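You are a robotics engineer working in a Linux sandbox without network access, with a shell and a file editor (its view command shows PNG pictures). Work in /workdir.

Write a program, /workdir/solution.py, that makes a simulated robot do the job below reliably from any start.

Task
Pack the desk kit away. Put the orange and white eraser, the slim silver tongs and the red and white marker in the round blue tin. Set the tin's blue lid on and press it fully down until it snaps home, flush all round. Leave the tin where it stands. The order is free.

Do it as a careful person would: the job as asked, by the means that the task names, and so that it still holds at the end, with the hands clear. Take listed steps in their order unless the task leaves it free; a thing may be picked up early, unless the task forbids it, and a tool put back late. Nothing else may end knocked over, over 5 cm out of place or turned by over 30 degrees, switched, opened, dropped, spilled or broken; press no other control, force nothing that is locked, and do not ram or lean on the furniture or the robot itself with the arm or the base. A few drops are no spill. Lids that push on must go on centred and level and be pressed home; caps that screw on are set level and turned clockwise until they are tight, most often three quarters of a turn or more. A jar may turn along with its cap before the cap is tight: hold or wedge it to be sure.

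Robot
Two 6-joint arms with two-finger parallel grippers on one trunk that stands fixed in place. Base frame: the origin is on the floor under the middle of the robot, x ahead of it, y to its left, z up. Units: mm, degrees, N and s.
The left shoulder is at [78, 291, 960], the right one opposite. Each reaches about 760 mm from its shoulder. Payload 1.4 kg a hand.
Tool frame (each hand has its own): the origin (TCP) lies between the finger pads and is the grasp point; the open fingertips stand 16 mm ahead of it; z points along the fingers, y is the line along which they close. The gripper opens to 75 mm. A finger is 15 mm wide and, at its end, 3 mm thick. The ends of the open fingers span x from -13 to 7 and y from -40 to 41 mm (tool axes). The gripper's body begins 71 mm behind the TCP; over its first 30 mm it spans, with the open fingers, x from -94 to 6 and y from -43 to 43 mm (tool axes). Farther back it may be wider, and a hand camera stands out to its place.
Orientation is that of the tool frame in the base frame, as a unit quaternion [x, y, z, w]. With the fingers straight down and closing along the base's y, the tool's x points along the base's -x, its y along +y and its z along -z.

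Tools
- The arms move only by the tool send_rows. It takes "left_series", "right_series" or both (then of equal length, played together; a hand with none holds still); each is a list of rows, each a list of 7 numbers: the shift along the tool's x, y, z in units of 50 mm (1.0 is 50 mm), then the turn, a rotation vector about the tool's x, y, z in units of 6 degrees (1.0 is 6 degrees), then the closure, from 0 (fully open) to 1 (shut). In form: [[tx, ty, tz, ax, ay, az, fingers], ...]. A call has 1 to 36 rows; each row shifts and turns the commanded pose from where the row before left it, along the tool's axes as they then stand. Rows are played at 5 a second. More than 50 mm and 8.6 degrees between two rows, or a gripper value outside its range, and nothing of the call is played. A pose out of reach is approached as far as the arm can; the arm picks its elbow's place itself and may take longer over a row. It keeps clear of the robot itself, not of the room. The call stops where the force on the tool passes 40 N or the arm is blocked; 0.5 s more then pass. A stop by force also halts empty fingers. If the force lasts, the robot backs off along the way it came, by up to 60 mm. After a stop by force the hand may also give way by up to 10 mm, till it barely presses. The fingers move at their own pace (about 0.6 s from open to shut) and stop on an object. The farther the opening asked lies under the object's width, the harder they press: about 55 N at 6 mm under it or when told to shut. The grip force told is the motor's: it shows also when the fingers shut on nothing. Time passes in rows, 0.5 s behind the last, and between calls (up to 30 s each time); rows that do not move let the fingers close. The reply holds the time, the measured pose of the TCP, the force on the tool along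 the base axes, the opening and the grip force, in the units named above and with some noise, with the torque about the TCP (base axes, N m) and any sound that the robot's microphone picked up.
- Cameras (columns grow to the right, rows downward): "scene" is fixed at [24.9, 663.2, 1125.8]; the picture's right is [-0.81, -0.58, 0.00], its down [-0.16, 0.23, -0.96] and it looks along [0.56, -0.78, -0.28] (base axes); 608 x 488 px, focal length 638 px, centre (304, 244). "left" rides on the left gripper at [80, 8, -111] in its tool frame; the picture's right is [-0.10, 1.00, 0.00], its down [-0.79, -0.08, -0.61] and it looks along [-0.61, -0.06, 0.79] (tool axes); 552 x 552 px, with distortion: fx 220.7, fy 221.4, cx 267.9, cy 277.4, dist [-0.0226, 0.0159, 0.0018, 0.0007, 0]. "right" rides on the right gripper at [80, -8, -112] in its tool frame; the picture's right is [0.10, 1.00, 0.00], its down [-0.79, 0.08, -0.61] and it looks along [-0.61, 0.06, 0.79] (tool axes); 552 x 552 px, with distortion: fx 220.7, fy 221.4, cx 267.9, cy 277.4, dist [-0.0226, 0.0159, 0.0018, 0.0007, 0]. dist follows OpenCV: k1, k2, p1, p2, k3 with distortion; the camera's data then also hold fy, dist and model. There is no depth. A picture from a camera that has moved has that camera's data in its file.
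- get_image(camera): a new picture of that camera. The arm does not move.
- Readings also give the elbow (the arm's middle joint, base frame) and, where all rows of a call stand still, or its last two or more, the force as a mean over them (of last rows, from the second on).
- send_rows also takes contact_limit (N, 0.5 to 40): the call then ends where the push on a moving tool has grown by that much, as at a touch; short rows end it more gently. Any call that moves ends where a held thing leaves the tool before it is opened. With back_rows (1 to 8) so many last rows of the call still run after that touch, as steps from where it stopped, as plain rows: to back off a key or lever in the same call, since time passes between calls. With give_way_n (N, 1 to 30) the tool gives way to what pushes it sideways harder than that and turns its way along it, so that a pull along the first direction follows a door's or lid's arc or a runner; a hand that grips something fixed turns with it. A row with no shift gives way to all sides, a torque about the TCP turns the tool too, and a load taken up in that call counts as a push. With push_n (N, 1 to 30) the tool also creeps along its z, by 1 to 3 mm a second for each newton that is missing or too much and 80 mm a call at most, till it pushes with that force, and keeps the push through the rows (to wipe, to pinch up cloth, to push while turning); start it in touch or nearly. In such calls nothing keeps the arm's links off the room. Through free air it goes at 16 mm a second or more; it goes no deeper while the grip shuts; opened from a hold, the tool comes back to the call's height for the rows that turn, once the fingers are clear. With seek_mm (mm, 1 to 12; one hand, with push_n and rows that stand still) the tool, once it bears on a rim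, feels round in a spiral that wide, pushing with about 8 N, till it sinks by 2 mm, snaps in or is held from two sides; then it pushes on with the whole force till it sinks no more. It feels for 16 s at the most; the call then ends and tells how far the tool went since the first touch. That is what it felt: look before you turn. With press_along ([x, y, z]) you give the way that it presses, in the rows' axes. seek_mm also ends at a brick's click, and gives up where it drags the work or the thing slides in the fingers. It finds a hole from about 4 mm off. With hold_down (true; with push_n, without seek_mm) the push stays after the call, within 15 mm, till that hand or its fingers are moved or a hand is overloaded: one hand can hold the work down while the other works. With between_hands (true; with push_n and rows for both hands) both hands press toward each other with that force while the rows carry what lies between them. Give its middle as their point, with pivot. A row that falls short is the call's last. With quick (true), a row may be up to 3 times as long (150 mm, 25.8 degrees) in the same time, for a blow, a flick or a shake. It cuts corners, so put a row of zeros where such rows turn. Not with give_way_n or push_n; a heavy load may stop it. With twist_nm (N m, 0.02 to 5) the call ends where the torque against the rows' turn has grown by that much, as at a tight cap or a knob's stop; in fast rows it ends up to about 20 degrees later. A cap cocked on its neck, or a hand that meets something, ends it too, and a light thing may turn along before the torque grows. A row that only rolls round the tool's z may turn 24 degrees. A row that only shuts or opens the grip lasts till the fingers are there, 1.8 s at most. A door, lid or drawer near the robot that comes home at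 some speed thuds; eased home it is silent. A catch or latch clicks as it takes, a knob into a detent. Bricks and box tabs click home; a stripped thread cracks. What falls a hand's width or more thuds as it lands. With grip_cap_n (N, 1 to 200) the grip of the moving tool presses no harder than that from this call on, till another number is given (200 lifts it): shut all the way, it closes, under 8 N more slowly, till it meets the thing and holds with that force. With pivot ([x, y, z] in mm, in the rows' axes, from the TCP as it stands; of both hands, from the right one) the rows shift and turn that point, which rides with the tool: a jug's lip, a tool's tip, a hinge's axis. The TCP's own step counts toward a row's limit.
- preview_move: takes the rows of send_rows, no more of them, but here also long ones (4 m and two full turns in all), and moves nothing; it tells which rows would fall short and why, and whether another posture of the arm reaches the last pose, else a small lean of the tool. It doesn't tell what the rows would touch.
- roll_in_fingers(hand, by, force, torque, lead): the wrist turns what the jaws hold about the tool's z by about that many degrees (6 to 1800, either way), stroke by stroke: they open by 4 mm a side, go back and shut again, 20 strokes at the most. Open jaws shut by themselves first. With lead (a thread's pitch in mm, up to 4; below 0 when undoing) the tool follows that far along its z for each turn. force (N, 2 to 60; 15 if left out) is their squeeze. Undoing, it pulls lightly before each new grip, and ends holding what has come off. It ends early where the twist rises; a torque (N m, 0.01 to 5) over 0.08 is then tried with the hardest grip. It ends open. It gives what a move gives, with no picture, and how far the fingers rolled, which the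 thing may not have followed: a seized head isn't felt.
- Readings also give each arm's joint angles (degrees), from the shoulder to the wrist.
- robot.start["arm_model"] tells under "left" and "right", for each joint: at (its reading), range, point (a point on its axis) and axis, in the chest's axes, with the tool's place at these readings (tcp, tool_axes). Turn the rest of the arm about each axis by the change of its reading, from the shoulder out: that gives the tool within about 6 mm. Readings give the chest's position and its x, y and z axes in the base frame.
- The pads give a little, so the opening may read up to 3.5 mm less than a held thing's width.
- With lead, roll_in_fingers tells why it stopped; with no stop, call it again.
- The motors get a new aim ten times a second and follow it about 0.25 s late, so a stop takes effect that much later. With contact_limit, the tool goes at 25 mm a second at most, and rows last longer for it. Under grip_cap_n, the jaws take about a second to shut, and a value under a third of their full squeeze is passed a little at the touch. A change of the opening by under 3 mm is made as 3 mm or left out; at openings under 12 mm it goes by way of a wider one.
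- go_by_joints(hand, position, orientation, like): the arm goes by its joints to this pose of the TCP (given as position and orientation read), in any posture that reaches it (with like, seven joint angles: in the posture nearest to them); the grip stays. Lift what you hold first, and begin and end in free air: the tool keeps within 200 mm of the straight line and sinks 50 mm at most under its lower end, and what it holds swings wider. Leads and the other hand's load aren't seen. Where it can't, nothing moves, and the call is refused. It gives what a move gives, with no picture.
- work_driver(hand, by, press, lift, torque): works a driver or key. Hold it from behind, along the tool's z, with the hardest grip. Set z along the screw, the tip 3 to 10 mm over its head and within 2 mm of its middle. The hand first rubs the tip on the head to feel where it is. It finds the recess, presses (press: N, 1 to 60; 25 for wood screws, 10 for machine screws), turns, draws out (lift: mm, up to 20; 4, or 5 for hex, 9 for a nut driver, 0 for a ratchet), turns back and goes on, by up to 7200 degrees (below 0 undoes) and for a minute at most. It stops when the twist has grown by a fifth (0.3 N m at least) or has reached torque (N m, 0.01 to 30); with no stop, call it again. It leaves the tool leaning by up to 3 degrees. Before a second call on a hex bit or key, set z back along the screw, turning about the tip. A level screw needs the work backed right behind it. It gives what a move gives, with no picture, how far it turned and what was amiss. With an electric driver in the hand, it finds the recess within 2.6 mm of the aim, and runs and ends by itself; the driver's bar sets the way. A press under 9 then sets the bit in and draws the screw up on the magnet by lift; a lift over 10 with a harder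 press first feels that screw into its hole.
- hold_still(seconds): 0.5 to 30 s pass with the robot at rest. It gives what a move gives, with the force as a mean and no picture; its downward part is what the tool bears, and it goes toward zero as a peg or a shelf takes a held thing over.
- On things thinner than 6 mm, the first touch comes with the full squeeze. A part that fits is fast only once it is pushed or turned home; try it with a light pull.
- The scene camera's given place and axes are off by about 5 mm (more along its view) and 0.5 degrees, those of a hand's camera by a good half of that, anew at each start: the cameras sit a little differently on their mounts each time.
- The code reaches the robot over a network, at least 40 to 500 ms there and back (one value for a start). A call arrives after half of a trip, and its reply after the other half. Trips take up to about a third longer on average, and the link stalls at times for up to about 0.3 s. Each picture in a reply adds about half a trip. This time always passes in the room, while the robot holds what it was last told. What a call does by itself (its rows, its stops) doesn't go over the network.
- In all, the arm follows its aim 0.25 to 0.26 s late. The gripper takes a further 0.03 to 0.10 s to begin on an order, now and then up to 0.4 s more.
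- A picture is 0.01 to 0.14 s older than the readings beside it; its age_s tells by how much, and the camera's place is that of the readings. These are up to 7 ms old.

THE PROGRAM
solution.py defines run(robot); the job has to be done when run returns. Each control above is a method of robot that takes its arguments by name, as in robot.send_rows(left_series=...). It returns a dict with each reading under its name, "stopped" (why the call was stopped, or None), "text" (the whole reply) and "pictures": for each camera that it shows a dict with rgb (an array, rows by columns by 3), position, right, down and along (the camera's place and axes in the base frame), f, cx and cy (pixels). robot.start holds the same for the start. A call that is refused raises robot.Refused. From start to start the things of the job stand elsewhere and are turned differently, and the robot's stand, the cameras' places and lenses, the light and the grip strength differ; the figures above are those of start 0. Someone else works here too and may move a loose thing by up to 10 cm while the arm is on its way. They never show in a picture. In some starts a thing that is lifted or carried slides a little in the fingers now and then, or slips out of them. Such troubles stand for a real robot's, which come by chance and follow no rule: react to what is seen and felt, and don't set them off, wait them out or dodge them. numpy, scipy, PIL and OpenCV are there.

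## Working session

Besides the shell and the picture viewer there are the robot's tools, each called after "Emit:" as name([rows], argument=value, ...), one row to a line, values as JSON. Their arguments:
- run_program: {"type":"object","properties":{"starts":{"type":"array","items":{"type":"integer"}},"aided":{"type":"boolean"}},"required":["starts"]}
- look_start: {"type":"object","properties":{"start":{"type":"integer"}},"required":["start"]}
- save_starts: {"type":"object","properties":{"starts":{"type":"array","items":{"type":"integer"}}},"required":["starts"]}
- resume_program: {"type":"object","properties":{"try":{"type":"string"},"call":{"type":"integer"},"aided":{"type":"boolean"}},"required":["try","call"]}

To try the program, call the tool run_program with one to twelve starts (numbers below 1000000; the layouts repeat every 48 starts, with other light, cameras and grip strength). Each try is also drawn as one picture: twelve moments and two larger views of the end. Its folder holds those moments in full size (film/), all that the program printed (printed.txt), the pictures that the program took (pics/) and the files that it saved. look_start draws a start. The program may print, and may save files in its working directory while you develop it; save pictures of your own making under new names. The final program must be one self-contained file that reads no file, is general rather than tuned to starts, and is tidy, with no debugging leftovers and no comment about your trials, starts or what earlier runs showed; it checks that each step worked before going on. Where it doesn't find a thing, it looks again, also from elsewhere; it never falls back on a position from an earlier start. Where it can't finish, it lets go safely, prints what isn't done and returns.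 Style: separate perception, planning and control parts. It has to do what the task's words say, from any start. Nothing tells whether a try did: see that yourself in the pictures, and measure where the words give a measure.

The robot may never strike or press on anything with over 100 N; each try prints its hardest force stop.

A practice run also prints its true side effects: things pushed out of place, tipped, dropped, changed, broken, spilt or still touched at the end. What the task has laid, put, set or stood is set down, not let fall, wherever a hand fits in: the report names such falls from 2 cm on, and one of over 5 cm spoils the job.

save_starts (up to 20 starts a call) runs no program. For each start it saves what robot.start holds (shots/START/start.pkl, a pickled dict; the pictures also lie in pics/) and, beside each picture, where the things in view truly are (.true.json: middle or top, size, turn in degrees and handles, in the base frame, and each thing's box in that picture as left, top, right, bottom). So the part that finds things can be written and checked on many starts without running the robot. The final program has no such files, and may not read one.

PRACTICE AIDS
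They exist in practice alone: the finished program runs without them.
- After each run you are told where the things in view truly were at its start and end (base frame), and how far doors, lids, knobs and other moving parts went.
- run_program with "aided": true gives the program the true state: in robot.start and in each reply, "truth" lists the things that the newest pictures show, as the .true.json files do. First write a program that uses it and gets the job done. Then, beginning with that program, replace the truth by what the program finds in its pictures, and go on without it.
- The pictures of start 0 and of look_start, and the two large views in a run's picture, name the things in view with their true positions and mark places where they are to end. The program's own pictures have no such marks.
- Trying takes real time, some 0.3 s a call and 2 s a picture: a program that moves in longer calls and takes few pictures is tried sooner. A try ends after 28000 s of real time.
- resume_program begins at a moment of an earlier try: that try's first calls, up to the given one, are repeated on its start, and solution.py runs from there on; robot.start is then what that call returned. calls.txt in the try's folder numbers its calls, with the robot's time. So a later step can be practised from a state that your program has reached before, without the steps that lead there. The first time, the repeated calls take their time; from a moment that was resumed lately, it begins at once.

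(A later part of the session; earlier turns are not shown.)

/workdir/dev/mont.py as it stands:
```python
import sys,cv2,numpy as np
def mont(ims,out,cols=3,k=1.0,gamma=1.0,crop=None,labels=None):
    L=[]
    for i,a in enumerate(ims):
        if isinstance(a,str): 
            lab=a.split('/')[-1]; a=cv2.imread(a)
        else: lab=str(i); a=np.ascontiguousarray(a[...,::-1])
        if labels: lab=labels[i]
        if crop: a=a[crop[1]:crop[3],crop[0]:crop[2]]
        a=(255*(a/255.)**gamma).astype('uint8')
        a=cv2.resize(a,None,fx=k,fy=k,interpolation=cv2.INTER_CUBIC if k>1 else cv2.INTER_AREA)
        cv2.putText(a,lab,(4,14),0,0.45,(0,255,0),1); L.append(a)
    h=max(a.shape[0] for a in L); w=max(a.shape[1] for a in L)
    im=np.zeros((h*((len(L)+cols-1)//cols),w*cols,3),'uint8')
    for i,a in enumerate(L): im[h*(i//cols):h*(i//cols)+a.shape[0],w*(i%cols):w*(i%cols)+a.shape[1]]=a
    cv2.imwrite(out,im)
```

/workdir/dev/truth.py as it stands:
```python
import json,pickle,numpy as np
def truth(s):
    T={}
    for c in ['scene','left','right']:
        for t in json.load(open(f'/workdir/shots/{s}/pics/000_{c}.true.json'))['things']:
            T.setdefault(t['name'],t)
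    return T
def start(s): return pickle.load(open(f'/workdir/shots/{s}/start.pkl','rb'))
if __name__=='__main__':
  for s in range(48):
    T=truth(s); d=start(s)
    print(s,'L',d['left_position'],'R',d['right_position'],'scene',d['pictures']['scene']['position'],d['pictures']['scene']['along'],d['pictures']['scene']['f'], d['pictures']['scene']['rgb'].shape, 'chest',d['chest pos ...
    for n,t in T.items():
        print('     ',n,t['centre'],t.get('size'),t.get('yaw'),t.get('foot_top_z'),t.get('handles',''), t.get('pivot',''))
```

```bash
cd /workdir && cat src/d_paths.py src/e_plans.py
```

```text
# ======================================================================================
# Planning
# ======================================================================================

FULL_OPENING = 75.
# Sections of a finger, in tool axes: z, the x of its back edge, and its thickness.
FINGER = np.array([[18, -6, 3.5], [8, -13, 5], [0, -20, 7], [-10, -30, 9.5], [-20, -41, 12.5],
                   [-30, -53, 17.5], [-40, -68, 22.5], [-50, -92, 27], [-68, -97, 28]], float)


def stroke(corners, spacing):
    """Evenly spaced points along a broken line."""
    corners = np.asarray(corners, float)
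    run = np.r_[0., np.cumsum(norm(np.diff(corners, axis=0)))]
    stops = np.linspace(0, run[-1], int(run[-1] / spacing) + 2)
    return np.stack([np.interp(stops, run, values) for values in corners.T], -1)


@lru_cache(maxsize=None)
def hand_points(opening):
    """Points on the fingers, the gripper's body and the camera, in tool axes."""
    z, back, thick = FINGER.T
    front, flat = np.full_like(z, 6.), np.zeros_like(z)
    edges = [(front, flat, 9.), (front, thick, 7.), (back, .6 * thick, 9.), ((front + back) / 2, .85 * thick, 12.)]
    finger = np.vstack([stroke(np.c_[x, y, z], spacing) for x, y, spacing in edges]) + [0, opening / 2, 0]
    body = [stroke([(6, 0, -71), (6, 43, -71), (-94, 43, -71), (-94, 0, -71)], 12.),
            stroke([(6, 0, -101), (6, 43, -101)], 10.), stroke([(-10, 8, -116), (76, 8, -116)], 7.),
            [91, 8, -125] + grid([-16, 0, 16], [13], [-16, 0, 16])]
    half = np.vstack([finger, *body])
    return np.vstack([half, half * [1, -1, 1]])


def lowest(poses, points):
    return carry(poses, points)[..., 2].min(-1)


def within_reach(arm, poses, bend=16.):
    """The same poses, drawn toward the shoulder as far as the arm needs."""
    poses = np.array(poses)
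    for _ in range(80):
        short = arm.readings_for(poses)[..., 2] < arm.STRAIGHT + bend
        if not short.any():
            break
        poses = shifted(poses, -3 * short[..., None] * heading(arm.azimuth(poses[..., :3, 3])))
    return poses


def raised(arm, pose, points, height):
    """The pose lifted until these points of the hand and its load are above `height`."""
    return within_reach(arm, shifted(pose, UP * np.maximum(height - lowest(pose, points), 0)[..., None]))


def overhead_path(arm, start, goal, points, height):
    """Joint readings that lead straight up, over everything lower than `height`, and down to the goal."""
    first, last = raised(arm, start, points, height), raised(arm, goal, points, height)
    q0, q1 = arm.readings_for(first), arm.readings_for(last)
    swing = arm.true_tool(np.linspace(q0, q1, int(np.abs(q1 - q0).max()) + 2)[1:])
    return arm.readings_for(np.concatenate([within_reach(arm, line(start, first)), raised(arm, swing, points, height),
                                            within_reach(arm, line(last, goal))[:-1], goal[None]]))


def joint_step(arm, q, pose, goal):
    """A small joint move from the pose toward the goal. It spares the shoulder, which sticks and jumps."""
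    def change(a, b):
        return np.r_[(b - a)[:3, 3] * [1, 1, .7], .7 * difference(a, b)[1]]

    effects = np.array([change(arm.tool(q), arm.tool(q + .1 * e)) / .1 for e in np.eye(6)]).T
    return np.linalg.lstsq(np.vstack([effects, np.diag([2., 7., 2., .7, .6, .3])]),
                           np.r_[change(pose, goal), np.zeros(6)], rcond=None)[0]


def viewpoint(arm, target, distance, tilt, swing=0., spin=0.):
    """A pose that shows `target` in the free part of the hand's picture, as near to the wish as is in reach."""
    axes = hand_axes(arm.azimuth(target) + swing, tilt, spin - swing)
    sight = axes @ [-.15, 0., .99]
    pose = within_reach(arm, frame(axes, target - distance * sight - axes @ CAMERA_IN_TOOL), 22.)
    for _ in range(3):
        wanted = unit(target - carry(pose, CAMERA_IN_TOOL[None])[0])
        sight = pose[:3, :3] @ [-.15, 0., .99]
        correction = turn(.6 * np.degrees(np.cross(sight, wanted)))
        pose = within_reach(arm, frame(correction @ pose[:3, :3], pose[:3, 3]), 22.)
    return pose


def rest_pose(arm):
    return frame(hand_axes(0., 10.), arm.base + [210., 40. * arm.sign, 40.])


TIN_FLOOR = -81.
PAD_END = 18.
KNOB_OPENING, PRESS_OPENING = 50., 28.
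KNOB_IN_TOOL = np.array([-2., 0., 7.])
STAND_CORNER = np.array([165., 430., 885.])     # of the box that the arms stand on
HAND_CORNERS = np.vstack([grid([6., -97.], [-60., 60.], [-68.]), grid([107.], [-21., 21.], [-109., -141.])])


def box_gap(pose, size, points):
    """How far the points are from a box that is taken to reach down to the ground."""
    local = (points - pose[:3, 3]) @ pose[:3, :3]
    local[..., :2] = np.abs(local[..., :2])
    return np.max(local - np.array(size) / 2, axis=-1)


@dataclass
class Desk:
    """What is known of the things on the table."""
    rim: np.ndarray
    punch_yaw: float = 0.
    lid: np.ndarray = None              # the pose of its lower edge, while it lies where it was last seen
    things: dict = None

    @property
    def table(self):
        return self.rim[2] - TIN_HEIGHT

    @property
    def safe_height(self):
        lid_top = 0. if self.lid is None else carry(self.lid, LID_SECTIONS[-1])[:, 2].max()
        return max(self.rim[2], lid_top) + 45

    @property
    def lid_is_on(self):
        """Whether the lid sits centred on the tin, down over the rim all round."""
        edge = carry(self.lid, LID_SECTIONS[0]) - self.rim
        return norm(edge.mean(0)[:2]) < 8 and np.abs(edge[:, 2] + LID_DEPTH).max() < 7

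    @property
    def punch(self):
        return frame(turn(UP * self.punch_yaw), self.rim)

    def others(self, kind):
        return [thing for thing in self.things.values() if thing.kind is not kind]

    def wall_gap(self, points):
        """How far each point is from the tin's wall."""
        return np.hypot(np.abs(norm((points - self.rim)[..., :2]) - 97), np.maximum(points[..., 2] - self.rim[2], 0)) - 1

    def clutter_gap(self, points, but):
        """How far each point is from the punch, the lid and the things that are not of one kind."""
        x, y, z = np.moveaxis((points - self.rim) @ self.punch[:3, :3], -1, 0)
        near, far, half, top = PUNCH_PLATE
        gaps = [np.maximum.reduce([near - x, x - far, np.abs(y) - half, z - top]),
                np.maximum.reduce([PUNCH_ENDS[0] - x, x - PUNCH_ENDS[1], PUNCH_OUTLINE[0, 0] - y,
                                   y - PUNCH_OUTLINE[0, -1], .87 * (z - np.interp(y, *PUNCH_OUTLINE))])]
        gaps += [box_gap(other.pose, other.kind.size, points) for other in self.others(but)]
        if self.lid is not None:
            local = (points - self.lid[:3, 3]) @ self.lid[:3, :3]
            out, high = norm(local[..., :2]), local[..., 2]
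            gaps += [np.maximum(out - LID_RADIUS, high - 18), np.maximum(out - 12, high - 35)]
        return np.minimum.reduce(gaps)

    def gap(self, points, but):
        return np.minimum(self.wall_gap(points), self.clutter_gap(points, but))

    def bed(self, points):
        """The height of what lies in the tin under these points."""
        x, y, _ = np.moveaxis((points - self.rim) @ self.punch[:3, :3], -1, 0)
        near, far, half, top = PUNCH_PLATE
        height = np.where((x > near) & (x < far) & (np.abs(y) < half), top, TIN_FLOOR)
        body = (x > PUNCH_ENDS[0]) & (x < PUNCH_ENDS[1]) & (y > PUNCH_OUTLINE[0, 0]) & (y < PUNCH_OUTLINE[0, -1])
        return self.rim[2] + np.where(body, np.interp(y, *PUNCH_OUTLINE), height)


def best_choice(cost, bounds, rounds=7, count=1500):
    """Minimises a cost that takes many rows of choices at once; returns the best row and its cost."""
    random = np.random.default_rng(0)
    low, high = np.array(bounds, float).T
    choices = random.uniform(low, high, (4 * count, len(low)))
    costs = cost(choices)
    for spread in np.geomspace(.2, .02, rounds):
        order = np.argsort(costs)[:count // 25]
        children = np.repeat(choices[order], 25, 0)
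        children += spread * (high - low) * random.normal(size=children.shape) * (random.random(children.shape) < .5)
        children = np.clip(children, low, high)
        choices, costs = np.vstack([choices[order], children]), np.r_[costs[order], cost(children)]
    return choices[costs.argmin()], costs.min()


def shortfall(value, wanted, least):
    """A cost that is nil above `wanted`, 1 at `least`, and forbidding below that."""
    return np.clip((wanted - value) / (wanted - least), 0, 1) ** 2 + (value < least) * (50 + least - value)


def strain(arm, poses):
    """What it costs to go down to these poses from above: a stretched arm is unsteady, joints have ends."""
    q, above = arm.readings_for(poses), arm.readings_for(shifted(poses, 35 * UP))
    bend = np.minimum(q[:, 2], above[:, 2] + 4) - arm.STRAIGHT
    beyond = norm(arm.true_tool(q)[:, :3, 3] - poses[:, :3, 3])
    room = np.minimum(q - arm.limits[:, 0], arm.limits[:, 1] - q).min(1)
    corners = carry(arm.tool(q), HAND_CORNERS)
    off_stand = (np.abs(corners) - STAND_CORNER).max(2).min(1)
    return 1.5 * shortfall(bend, 45, 16) + .3 * beyond + shortfall(room, 20, 6) + shortfall(off_stand, 25, 0)


def hand_cloud(poses, openings):
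    """The hand's points at many poses, each with its own opening."""
    shut, wide = hand_points(0.), hand_points(FULL_OPENING)
    share = (np.broadcast_to(openings, len(poses)) / FULL_OPENING)[:, None, None]
    return carry(poses, shut + share * (wide - shut))


def grip_poses(size, lean, along, roll):
    """Tool poses in a lying thing's axes: the fingers across it at `along`, their tips on the table."""
    axes = turn(roll[:, None] * [1, 0, 0]) @ hand_axes(0., lean)
    tips = grid([-6., 6.], [-size[1] / 2 - 3, size[1] / 2 + 3], [PAD_END])
    height = -size[2] / 2 - (tips @ axes[:, 2].T).min(0)
    pinch = (height / -axes[:, 2, 2]).clip(max=PAD_END)[:, None] * axes[:, :, 2]
    return frame(axes, np.c_[along - pinch[:, 0], -pinch[:, 1], height])


@dataclass
class Grasp:
    """A way to take a thing, which stays the same when the thing turns out to lie a little differently."""
    crosswise: bool                     # by its ends, not by its sides
    lean: np.ndarray
    along: np.ndarray
    roll: np.ndarray
    skew: np.ndarray                    # the closing fingers turn the thing by this much
    side: np.ndarray                    # from which of its ends the hand comes
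    margin: np.ndarray

    def size(self, thing):
        length, width, height = thing.kind.size
        return (width, length, height) if self.crosswise else (length, width, height)

    def opening(self, thing):
        skew = np.radians(np.abs(self.skew))
        return np.minimum(self.size(thing)[1] / np.cos(skew) + 26 * np.tan(skew) + 2 * self.margin, FULL_OPENING)

    def _facing(self):
        return 90. * self.crosswise + 180. * (self.side > 0)

    def holding(self, thing):
        """The thing's pose in the tool's axes once the fingers have closed."""
        grip = grip_poses(self.size(thing), self.lean, self.along, self.roll)
        return inverse(frame(turn(self._facing()[:, None] * UP)) @ grip)

    def pose(self, thing):
        grip = grip_poses(self.size(thing), self.lean, 0 * self.along, self.roll)
        facing = self._facing()
        return thing.pose @ frame(turn((facing + self.skew)[:, None] * UP), self.along[:, None] * heading(facing)) @ grip

    def cost(self, arm, desk, thing):
        poses, kind = self.pose(thing), thing.kind
        cost = (strain(arm, poses) + (self.skew / 22) ** 2 + (self.roll / kind.most_roll) ** 2 + .4 * self.crosswise
                + .5 * (self.along / kind.most_offset) ** 2 + .3 * (self.lean / 50) ** 2 + shortfall(self.margin, 12, 3))
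        worth = cost < 40
        cloud = hand_cloud(poses[worth], self.opening(thing)[worth])
        body = hand_points(0.)[:, 2] < -40
        cost[~worth] += 60
        cost[worth] += (2 * shortfall(desk.gap(cloud, kind).min(1), 14, 3)
                        + shortfall(cloud[:, body, 2].min(1) - desk.table, 25, 9))
        return cost


def grasp_bounds(kind, crosswise):
    offset, skew = (3., 5.) if crosswise else (kind.most_offset, 35.)
    return [(-25, 55), (-offset, offset), (-kind.most_roll, kind.most_roll), (-skew, skew), (-1, 1), (4, 14)]


def held_axes(holding, yaw, pitch, roll):
    """Tool axes that give a held thing this yaw, pitch and roll; yaw 0 has it point away from the hand."""
    outward = np.where(holding[..., 2, 0] - holding[..., 0, 0] < 0, 180., 0.)
    axes = turn(yaw[:, None] * UP) @ turn(pitch[:, None] * [0, 1, 0]) @ turn(roll[:, None] * [1, 0, 0])
    return axes @ turn(outward[..., None] * UP) @ np.swapaxes(holding[..., :3, :3], -1, -2)


TIN_BOUNDS = [(-45, 45), (-78, 78), (-180, 180), (-22, 22), (-35, 35), (0, 25)]


def tin_places(arm, desk, kind, holding, width, choices):
    """Tool poses that lay a held thing in the tin, with their costs."""
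    x, y, yaw, pitch, roll, air = choices.T
    axes = held_axes(holding, yaw + desk.punch_yaw, pitch, roll)
    centres = carry(desk.punch, np.c_[x, y, 0 * x])
    lying = frame(axes @ holding[..., :3, :3], centres)
    body = carry(lying, kind.points)
    lying[:, 2, 3] += (desk.bed(body) - body[..., 2]).max(1) + air
    poses, body = lying @ inverse(holding), carry(lying, kind.points)
    halves = grid([-6., 0., 6.], [-1., 1.], np.linspace(8, kind.size[0] / 2, 5))
    halves = np.c_[halves[:, 1] * halves[:, 2], halves[:, 0], 0 * halves[:, 0]]
    supports = desk.bed(carry(frame(turn(bearing(lying[:, :3, 0])[:, None] * UP), centres), halves))
    fall = lying[:, 2, 3] - kind.size[2] / 2 - supports.reshape(-1, 6, 5).max(2).min(1)
    headroom = desk.rim[2] - desk.bed(body).max(1) - kind.size[2]
    uphill = kind.size[0] / 2 * np.sin(np.radians(yaw))
    cost = (strain(arm, poses) + 3 * shortfall(-fall, -3, -44) + air / 10 + 2 * shortfall(headroom, 24, 6)
            + 2 * shortfall(96 - norm((body - desk.rim)[..., :2]).max(1), 12, 3)
            + (uphill / 28) ** 2 + (pitch / 18) ** 2 + .5 * (roll / 30) ** 2)
    worth = cost < 40
    cloud = hand_cloud(poses[worth], width + 8.)
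    cost[~worth] += 60
    cost[worth] += (3 * shortfall(desk.wall_gap(cloud).min(1), 12, 3)
                    + shortfall(desk.clutter_gap(cloud, kind).min(1), 3, -2))
    return poses, cost


def plan_packing(arm, desk, thing):
    """The best grasp of a thing that also lets this arm lay it in the tin, and its cost."""
    plans = []
    for crosswise in (False, True)[:1 + (thing.kind.size[0] < FULL_OPENING - 8)]:
        def cost(choices):
            grasp = Grasp(crosswise, *choices[:, :6].T)
            return grasp.cost(arm, desk, thing) + tin_places(
                arm, desk, thing.kind, grasp.holding(thing), grasp.size(thing)[1], choices[:, 6:])[1]

        choice, value = best_choice(cost, grasp_bounds(thing.kind, crosswise) + TIN_BOUNDS, 12)
        plans.append((Grasp(crosswise, *choice[:6, None]), value))
    return min(plans, key=lambda plan: plan[1])


def plan_release(arm, desk, kind, holding, width):
    """The best tool pose for laying what the hand holds in the tin, its cost, and the air left under the thing."""
    choice, cost = best_choice(lambda c: tin_places(arm, desk, kind, holding, width, c)[1], TIN_BOUNDS, 9)
    return tin_places(arm, desk, kind, holding, width, choice[None])[0][0], cost, choice[-1]


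def knob_grip(lid, azimuth, tilt):
    """The tool pose that has the lid's knob between the ends of the fingers."""
    axes = lid[:3, :3] @ hand_axes(azimuth, tilt)
    return frame(axes, carry(lid, KNOB_HEIGHT * UP[None])[0] - axes @ KNOB_IN_TOOL)


def least_tilt(arm, rim, bend):
    """How far the hand has to lean to reach the knob of the closed tin with the elbow still bent by so much."""
    tilts = np.arange(0., 90.)
    axes = hand_axes(arm.azimuth(rim), tilts)
    reached = arm.reaches(frame(axes, rim + (KNOB_HEIGHT - LID_DEPTH) * UP - axes @ KNOB_IN_TOOL), bend)
    return tilts[reached.argmax()] if reached.any() else np.inf


def plan_lid(arm, desk, lid):
    """The best grip on the knob of the lid at this pose that also lets this arm set it on the tin, and its cost."""
    easy, least = (min(least_tilt(arm, desk.rim, bend), 99) for bend in (45, 26))

    def cost(choices):
        tilt, swing = choices.T
        taking = knob_grip(lid, arm.azimuth(lid[:3, 3]) + swing, tilt)
        cloud = hand_cloud(taking, KNOB_OPENING)
        gaps = replace(desk, lid=None).gap(cloud, None).min(1)
        return (.5 * strain(arm, taking) + ((tilt - 20) / 45) ** 2 + (swing / 40) ** 2
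                + (np.maximum(easy - tilt, 0) / 15) ** 2 + shortfall(tilt - least, 0, -22)
                + shortfall(gaps, 15, 4) + shortfall(cloud[..., 2].min(1) - desk.table, 14, 6))

    (tilt, swing), value = best_choice(cost, [(5, 76), (-50, 50)], 4, 100)
    return knob_grip(lid, arm.azimuth(lid[:3, 3]) + swing, tilt), value


def lid_way(arm, rim, holding):
    """Tool poses that bring the held lid over the tin, hook its near edge over the rim, and lower the rest.

    Drawing the near edge against the wall centres the lid. Where the tin is far off, the hand
    leans further than when it took the lid, and the knob has to swivel in the fingers as it goes down.
    """
    out = heading(arm.azimuth(rim))
    side = np.cross(out, UP)
    facing = turn(UP * (bearing(out) - bearing(inverse(holding)[:3, 1]) + 90))
    spare = np.clip(least_tilt(arm, rim, 26) - np.degrees(np.arccos(-holding[2, 2])), 0, 22)
    steep = max(spare, 4.)

    def pose(outward, edge_height, lean):
        height = edge_height + LID_RADIUS * np.sin(np.radians(lean))
        lid = frame(turn(lean * side) @ facing, rim + outward * out + height * UP)
        knob = carry(lid, KNOB_HEIGHT * UP[None])[0]
        return frame(turn(max(spare - lean, 0) * side), knob) @ frame(origin=-knob) @ lid @ inverse(holding)

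    return ([pose(-7, 24, steep), pose(-7, 7, steep)],
            [pose(-7, -11, steep), pose(-3, -12, steep), pose(4, -12, steep)],
            [pose(4, -12, steep / 2), pose(3, -12, 0), pose(2, -16, 0)])
```

```bash
cd /workdir && cat src/f_hand.py
```

```text
# ======================================================================================
# Control
# ======================================================================================

NOTHING = np.zeros((0, 3))


class Trouble(Exception):
    """A step did not work."""


class Slipped(Trouble):
    """What a hand held has left it at this place."""

    def __init__(self, place):
        super().__init__('it slipped out of the fingers')
        self.place = place


class Hand:
    """Moves one arm to true poses, making up for its joints' friction, and works its gripper and camera."""

    FRICTION = np.array([.15, .75, .4, .22, .25, .17])     # how far each joint trails its aim
    STICKING = np.array([1., 4., 2., 1.5, 2., 1.])       # how fast that turns round with the joint

    def __init__(self, robot, side):
        self.robot, self.side = robot, side
        self.arm = Arm(robot.start, side)
        self._read(robot.start)
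        self.mount = inverse(self.arm.tool(self.q)) @ Camera(robot.start['pictures'][side]).pose
        self.aim = self.q.copy()        # the commanded joint angles
        self.lead = np.zeros(6)         # the part of aim - q that friction takes
        self.droop = np.zeros(6)        # the part that stays whichever way a joint turns
        self.closure = 0.
        self.load = NOTHING             # points of what it holds, in tool axes
        self.weight = 0.
        self.taken_at = None
        self.heard_snap = False

    def _read(self, reply):
        axes = Rotation.from_quat(reply[self.side + '_orientation']).as_matrix()
        self.q = self.arm.joints(frame(axes, reply[self.side + '_position']))
        self.opening = reply[self.side + '_opening']
        self.stopped = reply.get('stopped')

    @property
    def play(self):
        return self.lead / self.FRICTION

    @property
    def pose(self):
        return self.arm.true_tool(self.q, self.play)

    @property
    def points(self):
        return np.vstack([hand_points(self.opening), self.load])

    def _aim_for(self, q):
        return q + self.droop - self.weight * self.arm.yielding(q)

    def _lead_for(self, move):
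        self.lead = np.clip(self.lead + self.STICKING * move, -self.FRICTION, self.FRICTION)
        return self.lead

    def _send(self, rows, **options):
        """Plays rows of shift and turn; tells whether they all ran."""
        series = [[*map(float, np.r_[shift / 50, rotation / 6]), self.closure] for shift, rotation in rows]
        try:
            reply = self.robot.send_rows(**{self.side + '_series': series}, **options)
        except self.robot.Refused as refusal:
            self.aim = self._aim_for(self.q)
            raise Trouble(f'a move was refused ({refusal})') from None
        self._read(reply)
        text = reply['text']
        if 'snap' in text or 'pop' in text:
            self.heard_snap = text.rfind('snap') > text.rfind('pop')
        cut_short = bool(self.stopped) or 'out of reach' in text
        if cut_short:
            self.aim = self._aim_for(self.q)
        if len(self.load) and (self.opening < 2 or 'left the tool' in str(self.stopped)):
            self.load, self.weight = NOTHING, 0.
            raise Slipped(self.pose[:3, 3])
        return not cut_short

    def _play(self, aims, step):
        poses = self.arm.tool(np.vstack([self.aim, aims]))
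        rows, last = [], poses[0]
        for pose, following in zip(poses[1:], [*poses[2:], None]):
            if following is not None:
                shift, rotation = difference(last, following)
                if norm(shift) < step and norm(rotation) < min(8., step / 3):
                    continue
            shift, rotation = difference(last, pose)
            parts = int(max(norm(shift) / 48, norm(rotation) / 8.4)) + 1
            rows += [(turn(-rotation * i / parts) @ shift / parts, rotation / parts) for i in range(parts)]
            last = pose
        self.aim = aims[-1]
        return all(self._send(rows[first:first + 36]) for first in range(0, len(rows), 36))

    def _follow(self, path, step):
        """Leads the joints through these readings, `step` mm a row; tells whether it went all the way."""
        aims = [self._aim_for(q) + self._lead_for(q - before) for before, q in zip([self.q, *path], path)]
        return self._play(np.array(aims), step)

    def stay(self, count=1, **options):
        self._send([(np.zeros(3), np.zeros(3))] * count, **options)

    def miss(self, goal):
        return goal[:3, 3] - self.pose[:3, 3]

    def straight(self, goal, step):
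        self._follow(self.arm.readings_for(line(self.pose, goal, min(step, 8.)), self.play), step)

    def rise(self, by):
        self.straight(within_reach(self.arm, shifted(self.pose, by * UP)), 14.)

    def travel(self, goal, height):
        """Goes to a pose over everything that is lower than `height`, and comes to rest."""
        for _ in range(2):
            if self._follow(overhead_path(self.arm, self.pose, goal, self.points, height), 30.):
                break
            if self.stopped:
                raise Trouble(f'the {self.side} arm was stopped on its way ({self.stopped})')
        self.stay()

    def settle(self, goal):
        """Goes to a pose in free air and corrects what friction and load leave of the way."""
        self.straight(goal, 10.)
        for _ in range(4):
            miss = norm(self.miss(goal) * [1, 1, .6])
            if miss > 20:
                raise Trouble(f'the {self.side} hand did not get to its place')
            if miss < 2:
                break
            move, before = joint_step(self.arm, self.q, self.pose, goal), self.q
            if not self._play((self.aim + 1.15 * move)[None], 30.):
                return
            self._lead_for(self.q - before)
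        self.droop += .5 * np.clip(self.aim - self._aim_for(self.q) - self.lead, -1, 1)

    def press(self, force):
        """Leans on what it touches with about this force, straight down."""
        self._play((self._aim_for(self.q) + force * self.arm.yielding(self.q))[None], 10.)
        self.stay(2)

    def set_opening(self, opening):
        self.closure = float(np.clip(1 - opening / FULL_OPENING, 0, 1))
        self.stay(3, grip_cap_n=200)

    def grip(self, least, most):
        """Shuts the fingers; tells whether they stopped between these openings."""
        self.set_opening(0.)
        self.stay()
        self.taken_at = self.pose
        return least < self.opening < most

    def let_go(self, opening):
        self.load, self.weight = NOTHING, 0.
        self.set_opening(opening)
        self.stay()

    def look(self):
        camera = develop(self.robot.get_image(camera=self.side)['pictures'][self.side])
        self.q = self.arm.joints(camera.pose @ inverse(self.mount))
        blank_hand(camera, shifted(self.mount, self.arm.mount_shift), self.opening)
        return View(camera, self.arm, self.q, self.play, self.mount)
```

```bash
cd /workdir && cat src/g_job.py
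```

```text
# ======================================================================================
# The job
# ======================================================================================

# Views are given by distance, tilt, swing and spin. Between them, those of the tin turn every joint.
TIN_VIEWS = [(330, 15, 0, 10), (330, 35, -50, -35), (260, 30, 0, -65), (240, 40, -25, -10),
             (230, 45, 0, 0), (220, 40, 25, 20), (330, 35, 50, 35), (260, 30, 0, 65)]
INSIDE_VIEWS = [(230, 25, 0, -60), (230, 25, 0, 60)]
THING_VIEWS = [(320, 5, 0, -25), (320, 5, 0, 25)]
LID_VIEWS = [(300, 35, -45, -30), (280, 25, 0, 0), (300, 35, 45, 30)]
# Views of the table: the direction from the tin (0 is away from the robot), how far out, and spin.
TABLE_VIEWS = {'left': [(80, 250, 0), (125, 260, 20), (180, 190, -20)], 'right': [(180, 190, 20), (-110, 245, 0)]}
SURE = .5
INFEASIBLE = 40.
TRIES = 6
LID_WEIGHT = 1.2


class Job:
    """The steps of the job, each with its own check."""

    def __init__(self, robot):
        self.robot = robot
        self.hands = [Hand(robot, side) for side in ('left', 'right')]
        self.desk = None
        self.scene_pose = None
        self.contents = None            # the last maps of the tin's inside
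        self.place = None               # where the thing in work was last known to be

    # Looking

    def make_way_for(self, hand):
        for other in self.hands:
            if other is not hand and norm(other.miss(rest_pose(other.arm))) > 50:
                other.travel(rest_pose(other.arm), self.desk.safe_height + 15)

    def look_at(self, hand, target, distance, tilt, swing, spin):
        self.make_way_for(hand)
        pose = viewpoint(hand.arm, target, distance, tilt, swing, spin)
        hand.travel(raised(hand.arm, pose, hand.points, self.desk.safe_height + 15), self.desk.safe_height + 10)
        return hand.look()

    def views_of(self, target, wishes, hand=None):
        hand = hand or min(self.hands, key=lambda hand: norm(target - hand.arm.base))
        return [self.look_at(hand, target, *wish).placed() for wish in wishes]

    def survey(self, hands, spin_by=0.):
        foot = self.desk.rim - TIN_HEIGHT * UP
        return [self.look_at(hand, foot + out * heading(bearing(foot) + way), 330, 5, 0, spin + spin_by).placed()
                for hand in hands for way, out, spin in TABLE_VIEWS[hand.side]]

    def scene(self):
        return develop(self.robot.get_image(camera='scene')['pictures']['scene'])

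    def first_pictures(self):
        """Pictures to find the tin in, each with how many degrees and mm its camera may be off."""
        yield develop(self.robot.start['pictures']['scene']), 3., 12.
        for hand in self.hands:
            hand.travel(rest_pose(hand.arm), 0.)
        yield self.scene(), 3., 12.
        for hand in self.hands:
            for azimuth in (-30., 0.):
                hand.travel(frame(hand_axes(azimuth * hand.arm.sign, 40.), rest_pose(hand.arm)[:3, 3] + [120, 0, 0]), 0.)
                yield hand.look().placed(), 6., 35.

    def find_tin(self):
        """The middle of the tin's rim and how far that may be off."""
        for camera, degrees, doubt in self.first_pictures():
            rim = search_tin(camera)
            traced = rim is not None and trace_rim(camera, rim, degrees)
            if traced:
                return carry(camera.pose @ inverse(traced[1].pose), rim[None])[0], doubt
        raise Trouble('the open tin is not to be seen')

    def calibrate(self, hand, doubt):
        """Learns the arm's errors, and the rim's place within `doubt`, from views of the rim; returns the views."""
        views, sightings, first_rim = [], {}, self.desk.rim

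        def sight(index, degrees):
            traced = trace_rim(views[index].placed(), self.desk.rim, degrees)
            if traced:
                sightings[index] = views[index], traced[0]

        def fit():
            while sightings:
                self.desk.rim, misfits = calibrate(hand.arm, list(sightings.values()), first_rim, doubt)
                note('  fit', list(sightings), misfits.round(2).tolist())
                if misfits.max() < 1:
                    return
                del sightings[list(sightings)[misfits.argmax()]]

        for further, spin_by in ((0, 0), (40, 12)):
            for distance, tilt, swing, spin in TIN_VIEWS:
                views.append(self.look_at(hand, self.desk.rim, distance + further, tilt, swing, spin + spin_by))
                sight(len(views) - 1, 9. if sightings else 15.)
                fit()
            hand.arm.mount_shift = mount_shift(views)
            fit()
            for index in range(len(views)):
                sight(index, 4.)
            fit()
            note('cal', hand.side, self.desk.rim, hand.arm.mount_shift)
            if len(sightings) >= 6:
                return [view.placed() for view in views]
        raise Trouble(f'the {hand.side} camera does not show the rim well enough')

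    def learn_the_desk(self):
        rim, doubt = self.find_tin()
        desk = self.desk = Desk(rim, things={})
        of_tin, of_table = [], []
        for hand in self.hands:
            tag('cal')
            of_tin += self.calibrate(hand, 0. if of_tin else doubt)
            tag('survey')
            of_table += self.survey([hand])
        desk.punch_yaw = punch_yaw(of_tin, desk.rim)
        for kind in KINDS:
            thing, sureness = search_thing(of_table, desk, kind, desk.rim, 480)
            note('found', kind.name, sureness)
            if sureness > SURE:
                desk.things[kind] = thing
        lid, sureness = search_lid(of_table, desk, lid_poses(desk, desk.rim, 450))
        if sureness > SURE:
            desk.lid = fit_edges(of_table, desk.rim, LID_SECTIONS, lid, (22, 22, 0, 0, 0, 0))[0]
        self.make_way_for(None)
        traced = trace_rim(self.scene(), desk.rim, 3.)
        self.scene_pose = traced and traced[1].pose
        tag('inside none')
        self.contents = self.look_into_tin()

    def follow_tin(self):
        """Takes note if the tin has been shifted."""
        rim = None if self.scene_pose is None else rim_in(self.scene().at(self.scene_pose), self.desk.rim)
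        note('tin', None if rim is None else rim - self.desk.rim)
        if rim is not None and norm(rim - self.desk.rim) > 2.5:
            self.desk.rim = rim

    def look_into_tin(self):
        cameras = self.views_of(self.desk.rim - 20 * UP, INSIDE_VIEWS, self.hands[0])
        return [tin_contents(camera, self.desk.rim) for camera in cameras]

    def is_in_tin(self, kind):
        before, self.contents = self.contents, self.look_into_tin()
        return any(shows_in_tin(kind, *maps) for maps in zip(before, self.contents))

    def pictures_of_table(self, wishes):
        """Pictures to search in, with where and how widely: around the last place, all over, and from elsewhere."""
        if self.place is not None:
            near = np.r_[self.place[:2], self.desk.table]
            yield self.views_of(near, wishes), near, 220
        for spin_by in (0., -40.):
            yield self.survey(self.hands, spin_by), self.desk.rim, 480

    def locate(self, kind):
        """The thing as it lies on the table, or None."""
        tag('locate ' + kind.name)
        for cameras, around, reach in self.pictures_of_table(THING_VIEWS):
            thing, sureness = search_thing(cameras, self.desk, kind, around, reach)
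            note('locate', kind.name, sureness, thing and thing.centre)
            if sureness > SURE:
                self.place = thing.centre
                return thing
        return None

    def locate_lid(self):
        """Finds how the lid lies, whether on the table or on the tin."""
        tag('locate lid')
        desk = self.desk
        for cameras, around, reach in self.pictures_of_table(LID_VIEWS):
            lid, sureness = search_lid(cameras, desk, lid_poses(desk, around, reach))
            note('locate lid', sureness, lid[:3, 3])
            if sureness > SURE:
                if norm((lid[:3, 3] - around)[:2]) > 90 or len(cameras) > len(LID_VIEWS):
                    cameras = self.views_of(lid[:3, 3], LID_VIEWS)
                    lid = search_lid(cameras, desk, lid_poses(desk, lid[:3, 3], 50))[0]
                desk.lid = fit_lid(cameras, desk, lid)
                self.place = desk.lid[:3, 3]
                check_lid(desk.lid)
                return
        raise Trouble('it is not to be seen')

    # Packing

    def choose_grasp(self, thing):
        best = None, None, INFEASIBLE
        for hand in sorted(self.hands, key=lambda hand: norm(thing.centre - hand.arm.base)):
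            grasp, cost = plan_packing(hand.arm, self.desk, thing)
            note('plan', hand.side, cost, grasp)
            if cost < best[2]:
                best = hand, grasp, cost
            if cost < 1.5:
                break
        if best[0] is None:
            raise Trouble('neither hand can take it')
        return best[:2]

    def hover(self, hand, goal, opening):
        """Brings the hand just above a grasp and returns what its camera shows from there."""
        self.make_way_for(hand)
        hand.set_opening(opening)
        hand.travel(within_reach(hand.arm, shifted(goal, 45 * UP)), self.desk.safe_height)
        return hand.look().placed()

    def approach(self, thing):
        """Brings a hand just above a thing; returns the hand, its grasp and the thing as it now lies."""
        confirmed = False
        for _ in range(4):
            self.place = thing.centre
            hand, grasp = self.choose_grasp(thing)
            tag('hover ' + thing.kind.name)
            seen = recheck(self.hover(hand, grasp.pose(thing)[0], grasp.opening(thing)[0]), self.desk, thing)
            check_lying(thing, seen)
            if seen or confirmed:
                return hand, grasp, seen or thing
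            before, thing = thing, self.locate(thing.kind)
            if thing is None:
                break
            confirmed = thing.matches(before)
        raise Trouble('it does not lie where it was seen')

    def take(self, hand, grasp, thing):
        """Lifts a thing off the table and returns its pose in the tool's axes."""
        kind, goal, width = thing.kind, grasp.pose(thing)[0], grasp.size(thing)[1]
        hand.settle(shifted(goal, 12 * UP))
        hand.straight(shifted(goal, (-8 if kind is TONGS else -4) * UP), 5)
        note('down', hand.miss(goal))
        if not hand.grip(width - 7, width + 4):
            note('shut', hand.opening, hand.miss(goal))
            raise Trouble('the fingers did not close on it')
        note('shut', hand.opening, hand.miss(goal))
        holding = grasp.holding(thing)[0]
        hand.load = carry(holding, kind.points)
        hand.rise(50)
        check_held(hand, kind, holding, 'held')
        return holding

    def lay_in_tin(self, hand, kind, holding):
        """Lowers what the hand holds into the tin until it bears on something, and lets go."""
        desk = self.desk
        goal, cost, air = plan_release(hand.arm, desk, kind, holding, hand.opening)
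        note('release', cost, 'air', air, (inverse(desk.punch) @ goal @ holding)[:3, 3])
        if cost > INFEASIBLE:
            raise Trouble('it cannot be laid in the tin as it is held')
        hand.travel(raised(hand.arm, goal, hand.points, desk.rim[2] + 20), desk.safe_height)
        check_held(hand, kind, holding, 'over')
        hand.settle(shifted(goal, 22 * UP))
        for depth in np.arange(-6., air + 22, 8):
            aim = shifted(goal, -depth * UP)
            hand.straight(aim, 5)
            note('lower', depth, hand.miss(aim))
            if hand.miss(aim)[2] < -9:
                break
        if (hand.pose @ holding)[2, 3] > desk.rim[2]:
            raise Trouble('it did not go down into the tin')
        check_held(hand, kind, holding, 'set')
        hand.let_go(hand.opening + 9)
        self.place = desk.rim
        hand.rise(70)
        hand.set_opening(FULL_OPENING)

    def pack(self, kind):
        desk = self.desk
        thing = desk.things.pop(kind, None) or self.locate(kind)
        if thing:
            hand, grasp, thing = self.approach(thing)
            self.lay_in_tin(hand, kind, self.take(hand, grasp, thing))
        tag('inside ' + kind.name)
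        seen = self.is_in_tin(kind)
        check_inside(desk, seen)
        hidden = not thing and self.place is not None and norm((self.place - desk.rim)[:2]) < TIN_RADIUS
        if not seen and not hidden:
            raise Trouble('it does not show in the tin' if thing else 'it is nowhere to be seen')
        self.follow_tin()

    # The lid

    def approach_lid(self, opening):
        """Brings a hand just above the knob; returns the hand and the pose that has the knob between its fingers."""
        desk, confirmed = self.desk, False
        for _ in range(4):
            lid = desk.lid
            self.place = lid[:3, 3]
            hand, goal, cost = min(((hand, *plan_lid(hand.arm, desk, lid)) for hand in self.hands), key=lambda plan: plan[2])
            note('lid plan', hand.side, cost, np.degrees(np.arccos(-goal[2, 2])))
            if cost > INFEASIBLE:
                raise Trouble('neither hand can take it')
            tag('hover lid')
            seen = recheck_lid(self.hover(hand, goal, opening), desk, lid)
            if seen is not None or confirmed:
                desk.lid = lid if seen is None else seen
                check_lid(desk.lid)
                return hand, shifted(goal, (desk.lid - lid)[:3, 3])
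            self.locate_lid()
            confirmed = norm((desk.lid - lid)[:3, 3]) < 8
        raise Trouble('it does not lie where it was seen')

    def take_lid(self):
        """Lifts the lid by its knob; returns the hand and the lid's pose in the tool's axes."""
        hand, goal = self.approach_lid(KNOB_OPENING)
        hand.settle(shifted(goal, 12 * UP))
        hand.straight(shifted(goal, -2 * UP), 5)
        lid, self.desk.lid = self.desk.lid, None
        if not hand.grip(15, 24):
            note('shut', hand.opening, hand.miss(goal))
            raise Trouble('the fingers did not close on the knob')
        note('shut', hand.opening, hand.miss(goal))
        holding = inverse(hand.pose) @ lid
        holding[1, 3] -= carry(holding, KNOB_HEIGHT * UP[None])[0, 1]
        hand.load, hand.weight = carry(holding, LID_SECTIONS[0]), LID_WEIGHT
        hand.rise(45)
        check_held(hand, None, holding, 'held')
        self.follow_tin()
        return hand, holding

    def set_lid_on(self, hand, holding):
        over, hook, level = lid_way(hand.arm, self.desk.rim, holding)
        hand.travel(within_reach(hand.arm, over[0]), self.desk.rim[2] + 32)
        check_held(hand, None, holding, 'over')
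        hand.settle(over[1])
        check_held(hand, None, holding, 'near')
        self.place, hand.weight = self.desk.rim, LID_WEIGHT / 2
        for pose in hook:
            hand.straight(pose, 4)
            note('hook', hand.miss(pose))
        check_held(hand, None, holding, 'hooked')
        hand.weight = 0.
        hand.stay(2, grip_cap_n=4)
        for pose in level:
            hand.straight(pose, 4)
            note('level', hand.miss(pose))
        check_held(hand, None, holding, 'level')
        hand.let_go(PRESS_OPENING)

    def press_home(self, hand, forces):
        """Presses with the fingertips to both sides of the knob, harder each time, until the lid snaps."""
        for force in forces:
            hand.press(force)
            note('press', force, hand.heard_snap, hand.miss(frame(origin=self.desk.rim)))
            if hand.heard_snap and force > 6:
                break
        hand.straight(hand.pose, 10)
        hand.set_opening(KNOB_OPENING)
        hand.rise(60)

    def close(self):
        desk = self.desk
        if desk.lid is None:
            self.locate_lid()
        if desk.lid_is_on or any(hand.heard_snap for hand in self.hands):
            hand, goal = self.approach_lid(PRESS_OPENING + 6)
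            hand.settle(shifted(goal, 12 * UP))
            hand.straight(shifted(goal, -6 * UP), 5)
            self.press_home(hand, (4, 8, 12, 16, 21))
        else:
            hand, holding = self.take_lid()
            self.set_lid_on(hand, holding)
            self.press_home(hand, (4, 7, 10, 13))
        self.locate_lid()
        if not desk.lid_is_on:
            raise Trouble('it is not flush all round')
        if not any(hand.heard_snap for hand in self.hands):
            raise Trouble('it has not snapped home')

    # The whole

    def free(self, hand):
        """Puts back what the hand still holds, opens it and lifts it clear."""
        if len(hand.load):
            with suppress(Trouble):
                hand.travel(shifted(hand.taken_at, 15 * UP), self.desk.safe_height)
                hand.straight(shifted(hand.taken_at, -10 * UP), 5)
        if hand.closure > 0:
            hand.let_go(hand.opening + 12)
            hand.rise(max(self.desk.safe_height + 30 - hand.pose[2, 3], 40))
            hand.set_opening(FULL_OPENING)

    def attempt(self, name, step):
        """Repeats a step until it has worked; tells whether it has."""
        self.place = None
        for _ in range(TRIES):
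            try:
                step()
                return True
            except Trouble as trouble:
                print(f'{name}: {trouble}')
                note('TROUBLE', name, trouble)
                if isinstance(trouble, Slipped):
                    self.place = trouble.place
                for hand in self.hands:
                    with suppress(Trouble):
                        self.free(hand)
        return False

    def run(self):
        """Does the job and returns what is left undone."""
        if not self.attempt('desk', self.learn_the_desk):
            return ['nothing is packed', 'the lid is not on']
        undone = [f'the {kind.name} is not in the tin' for kind in KINDS
                  if not self.attempt(kind.name, lambda: self.pack(kind))]
        if undone or not self.attempt('lid', self.close):
            undone.append('the lid is not home')
        with suppress(Trouble):
            self.make_way_for(None)
        return undone


def run(robot):
    undone = Job(robot).run()
    print('Not done: ' + '; '.join(undone) if undone else 'Done: the three things are in the tin and its lid is home.')
```

```bash
cd /workdir && cat build.sh exp/log.py exp/e9.py dev/lib.py; ls runs | tail -15
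```

```text
#!/bin/bash
# build.sh [exp files...] -> solution.py
cd /workdir; cat src/*.py "$@" > solution.py; python3 -m py_compile solution.py && wc -l solution.py

import pickle, time
np.set_printoptions(precision=1, suppress=True, linewidth=200)
LOG=[]; TAG=['']; TRUTH={}; JOB=[]
def tr(r): return {t['name']:t for t in r.get('truth',[])}
class Spy:
    def __init__(self,robot): self.r=robot; self.start=robot.start; self.Refused=robot.Refused; self.last=None; self.n=0; TRUTH.update(tr(robot.start))
    def send_rows(self,**k):
        r=self.r.send_rows(**k); self.time=r['time']
        txt=[l for l in r.get('text','').split('\n') if l and not l.startswith(('left_','right_','chest','time','stops so','left joints','right joints'))]
        self.n+=1
        txt=[l for l in txt if l.strip()]
        if txt or r.get('stopped'): note('   !!',[t[:200] for t in txt])
        return r
    def get_image(self,camera):
        r=self.r.get_image(camera=camera); self.last=r; self.n+=1; TRUTH.update(tr(r)); return r
_look0=Hand.look
def _look(self):
    v=_look0(self); r=self.robot.last
    LOG.append(dict(tag=TAG[0],side=self.side,pic=r['pictures'][self.side],q=v.q,play=v.play,mount=v.mount,opening=self.opening,truth=tr(r),known=dict(TRUTH),time=getattr(self.robot,'time',0)))
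    return v
Hand.look=_look
_scene0=Job.scene
def _scene(self):
    c=_scene0(self); r=self.robot.last
    LOG.append(dict(tag=TAG[0],side='scene',pic=r['pictures']['scene'],truth=tr(r),known=dict(TRUTH),time=getattr(self.robot,'time',0)))
    return c
Job.scene=_scene
def dump(job,robot):
    st={k:v for k,v in robot.start.items() if k!='pictures'}
    pickle.dump(dict(log=LOG,punch=job.desk.punch_yaw,start=st,rim=job.desk.rim,scene_pose=job.scene_pose,arms={h.side:(h.arm.errors,h.arm.mount_shift) for h in job.hands}),open('log.pkl','wb'))
NAMES={'eraser':'eraser','marker':'marker pen','tongs':'stamp tongs','lid':'lid'}
def tag(t): TAG[0]=t
OUT=open('log.txt','w',buffering=1)
def note(*a): print(f'[{getattr(JOB[0].robot,"time",0):.0f} #{JOB[0].robot.n}]',*[round(float(x),2) if isinstance(x,(float,np.floating)) else x for x in a],file=OUT)
def off(): return JOB[0].desk.rim-np.r_[TRUTH['stamp tin']['centre'][:2],810.]
LOOKS={'held','near','set','level'}
def check_held(hand,kind,holding,what):
    if what not in LOOKS: return
    tag(what+' '+(kind.name if kind else 'lid')); hand.look()
    n=NAMES[kind.name if kind else 'lid']; t=LOG[-1]['truth'].get(n); P=hand.pose@holding
    LOG[-1].update(holding=holding)
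    if not t: return note('   truth: not in view')
    c=P[:3,3]+(17*P[:3,2] if not kind else -2.5*P[:3,2] if kind is TONGS else 0); out=heading(hand.arm.azimuth(c))
    e=np.array(t['centre'])+off()-c; e=np.array([e@out,e@np.cross(UP,out),e[2]])
    tin=TRUTH['stamp tin']
    note('   truth',TAG[0],'true-model(out,left,up)',e,'tilt',t['tilt'],'model tilt',np.degrees(np.arccos(min(1,abs(P[2,2])))),'z',t['foot_top_z'],*(['rel tin',np.array(t['centre'][:2])-tin['centre'][:2],'tin moved',np.array(tin['centre'][:2])-JOB[1]] if not kind else []))
def check_lying(thing,seen):
    t=LOG[-1]['truth'].get(NAMES[thing.kind.name]); LOG[-1].update(prior=(thing.centre,thing.yaw))
    if t:
        c=np.array(t['centre'])+off(); R=thing.pose[:3,:3]
        note('   truth hover: true-prior',((c-thing.centre)@R)[:2],'true-seen',seen and ((c-seen.centre)@R)[:2])
def check_inside(desk,seen):
    note('   seen in tin',seen)
    for n in ('marker pen','eraser','stamp tongs'):
        t=TRUTH.get(n); 
        if t:
            p=(inverse(desk.punch)@np.r_[np.array(t['centre'])+off(),1])[:3]
            if norm(p[:2])<100: note('   inside',n,p,'yaw',t['yaw'],'tilt',t['tilt'],t['foot_top_z'],'(seen)' if any(n in e['truth'] for e in LOG[-2:]) else '(NOT seen)')
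def check_lid(lid):
    t=TRUTH.get('lid'); c=lid[:3,3]+17*lid[:3,2]; LOG[-1].update(lid=lid)
    if t: note('   lid seen',TAG[0],'true-seen',np.array(t['centre'])+off()-c,'tilt',t['tilt'],'seen tilt',np.degrees(np.arccos(lid[2,2])),'z',t['foot_top_z'],'rel tin',np.array(t['centre'][:2])-TRUTH['stamp tin']['centre'][:2])
def run(robot):
    robot=Spy(robot); j=Job(robot); JOB[:]=[j,np.array(TRUTH['stamp tin']['centre'][:2]) if TRUTH else np.zeros(2)]
    try: print('undone',j.run())
    finally: dump(j,robot)
import glob,sys,pickle,json,time
sys.path.insert(0,'/workdir/dev')
for _f in sorted(glob.glob('/workdir/src/*.py')): exec(compile(open(_f).read(),_f,'exec'))
from truth import truth,start
from mont import mont
np.set_printoptions(precision=1,suppress=True,linewidth=200)
def draw(im,uv,col,k=1,closed=True,off=(0,0)):
    cv2.polylines(im,[np.round(((np.clip(uv,-2000,2000)-off+.5)*k-.5)*16).astype(np.int32)],closed,col,1,cv2.LINE_AA,4)
def rpose(d,side): return frame(Rotation.from_quat(d[side+'_orientation']).as_matrix(),d[side+'_position'])
def true_desk(T):
    d=Desk(np.r_[T['stamp tin']['centre'][:2],810.],T['stamp tin']['yaw']-180.,np.r_[T['lid']['centre'][:2],725.] if 'lid' in T else None,{})
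    for k,n,o in ((ERASER,'eraser',0),(MARKER,'marker pen',0),(TONGS,'stamp tongs',90)):
        if n in T: d.things[k]=Thing(k,np.r_[T[n]['centre'][:2],725+k.size[2]/2],T[n]['yaw']+o)
    return d
class Run:
    def __init__(self,path):
        import os
        if not os.path.isdir(path): path='/workdir/runs/'+path
        D=pickle.load(open(path+'/log.pkl','rb')); self.D=D; self.log=D['log']; self.rim=D['rim']; self.name=path.split('/')[-1]
        self.s=int(self.name.split('start')[1]); self.T0=truth(self.s%48)
        self.arms={}
        for side,(e,m) in D['arms'].items():
            a=Arm(D['start'],side); a.errors=e; a.mount_shift=m; self.arms[side]=a
        self.off=self.rim-np.r_[self.T0['stamp tin']['centre'][:2],810.]
    def view(self,i):
        e=self.log[i]; v=View(develop(e['pic']),self.arms[e['side']],e['q'],e['play'],e['mount'])
        blank_hand(v.camera,shifted(e['mount'],v.arm.mount_shift),e['opening']); return v
    def cam(self,i):
        e=self.log[i]
        if e['side']=='scene':
            c=develop(e['pic']); return c if self.D['scene_pose'] is None else c.at(self.D['scene_pose'])
        return self.view(i).placed()
    def idx(self,tag,side=None): return [i for i,e in enumerate(self.log) if e['tag'].startswith(tag) and (side==e['side'] or side is None and e['side']!='scene')]
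    def desk(self,T=None):
        d=true_desk(T or self.T0); d.rim=self.rim
        if d.lid is not None: d.lid=d.lid+self.off
        for t in d.things.values(): t.centre=t.centre+self.off
        return d
def runs(pattern): return [Run(p) for p in sorted(glob.glob('/workdir/runs/'+pattern),key=lambda p:(p.split('_')[0],int(p.split('start')[1])))]
def u8(a): return np.clip(a,0,255).astype('uint8')
022_start50
022_start83
022_start89
023_start101
023_start104
023_start105
023_start106
023_start107
023_start108
023_start131
023_start136
023_start143
023_start96
023_start97
023_start98
```

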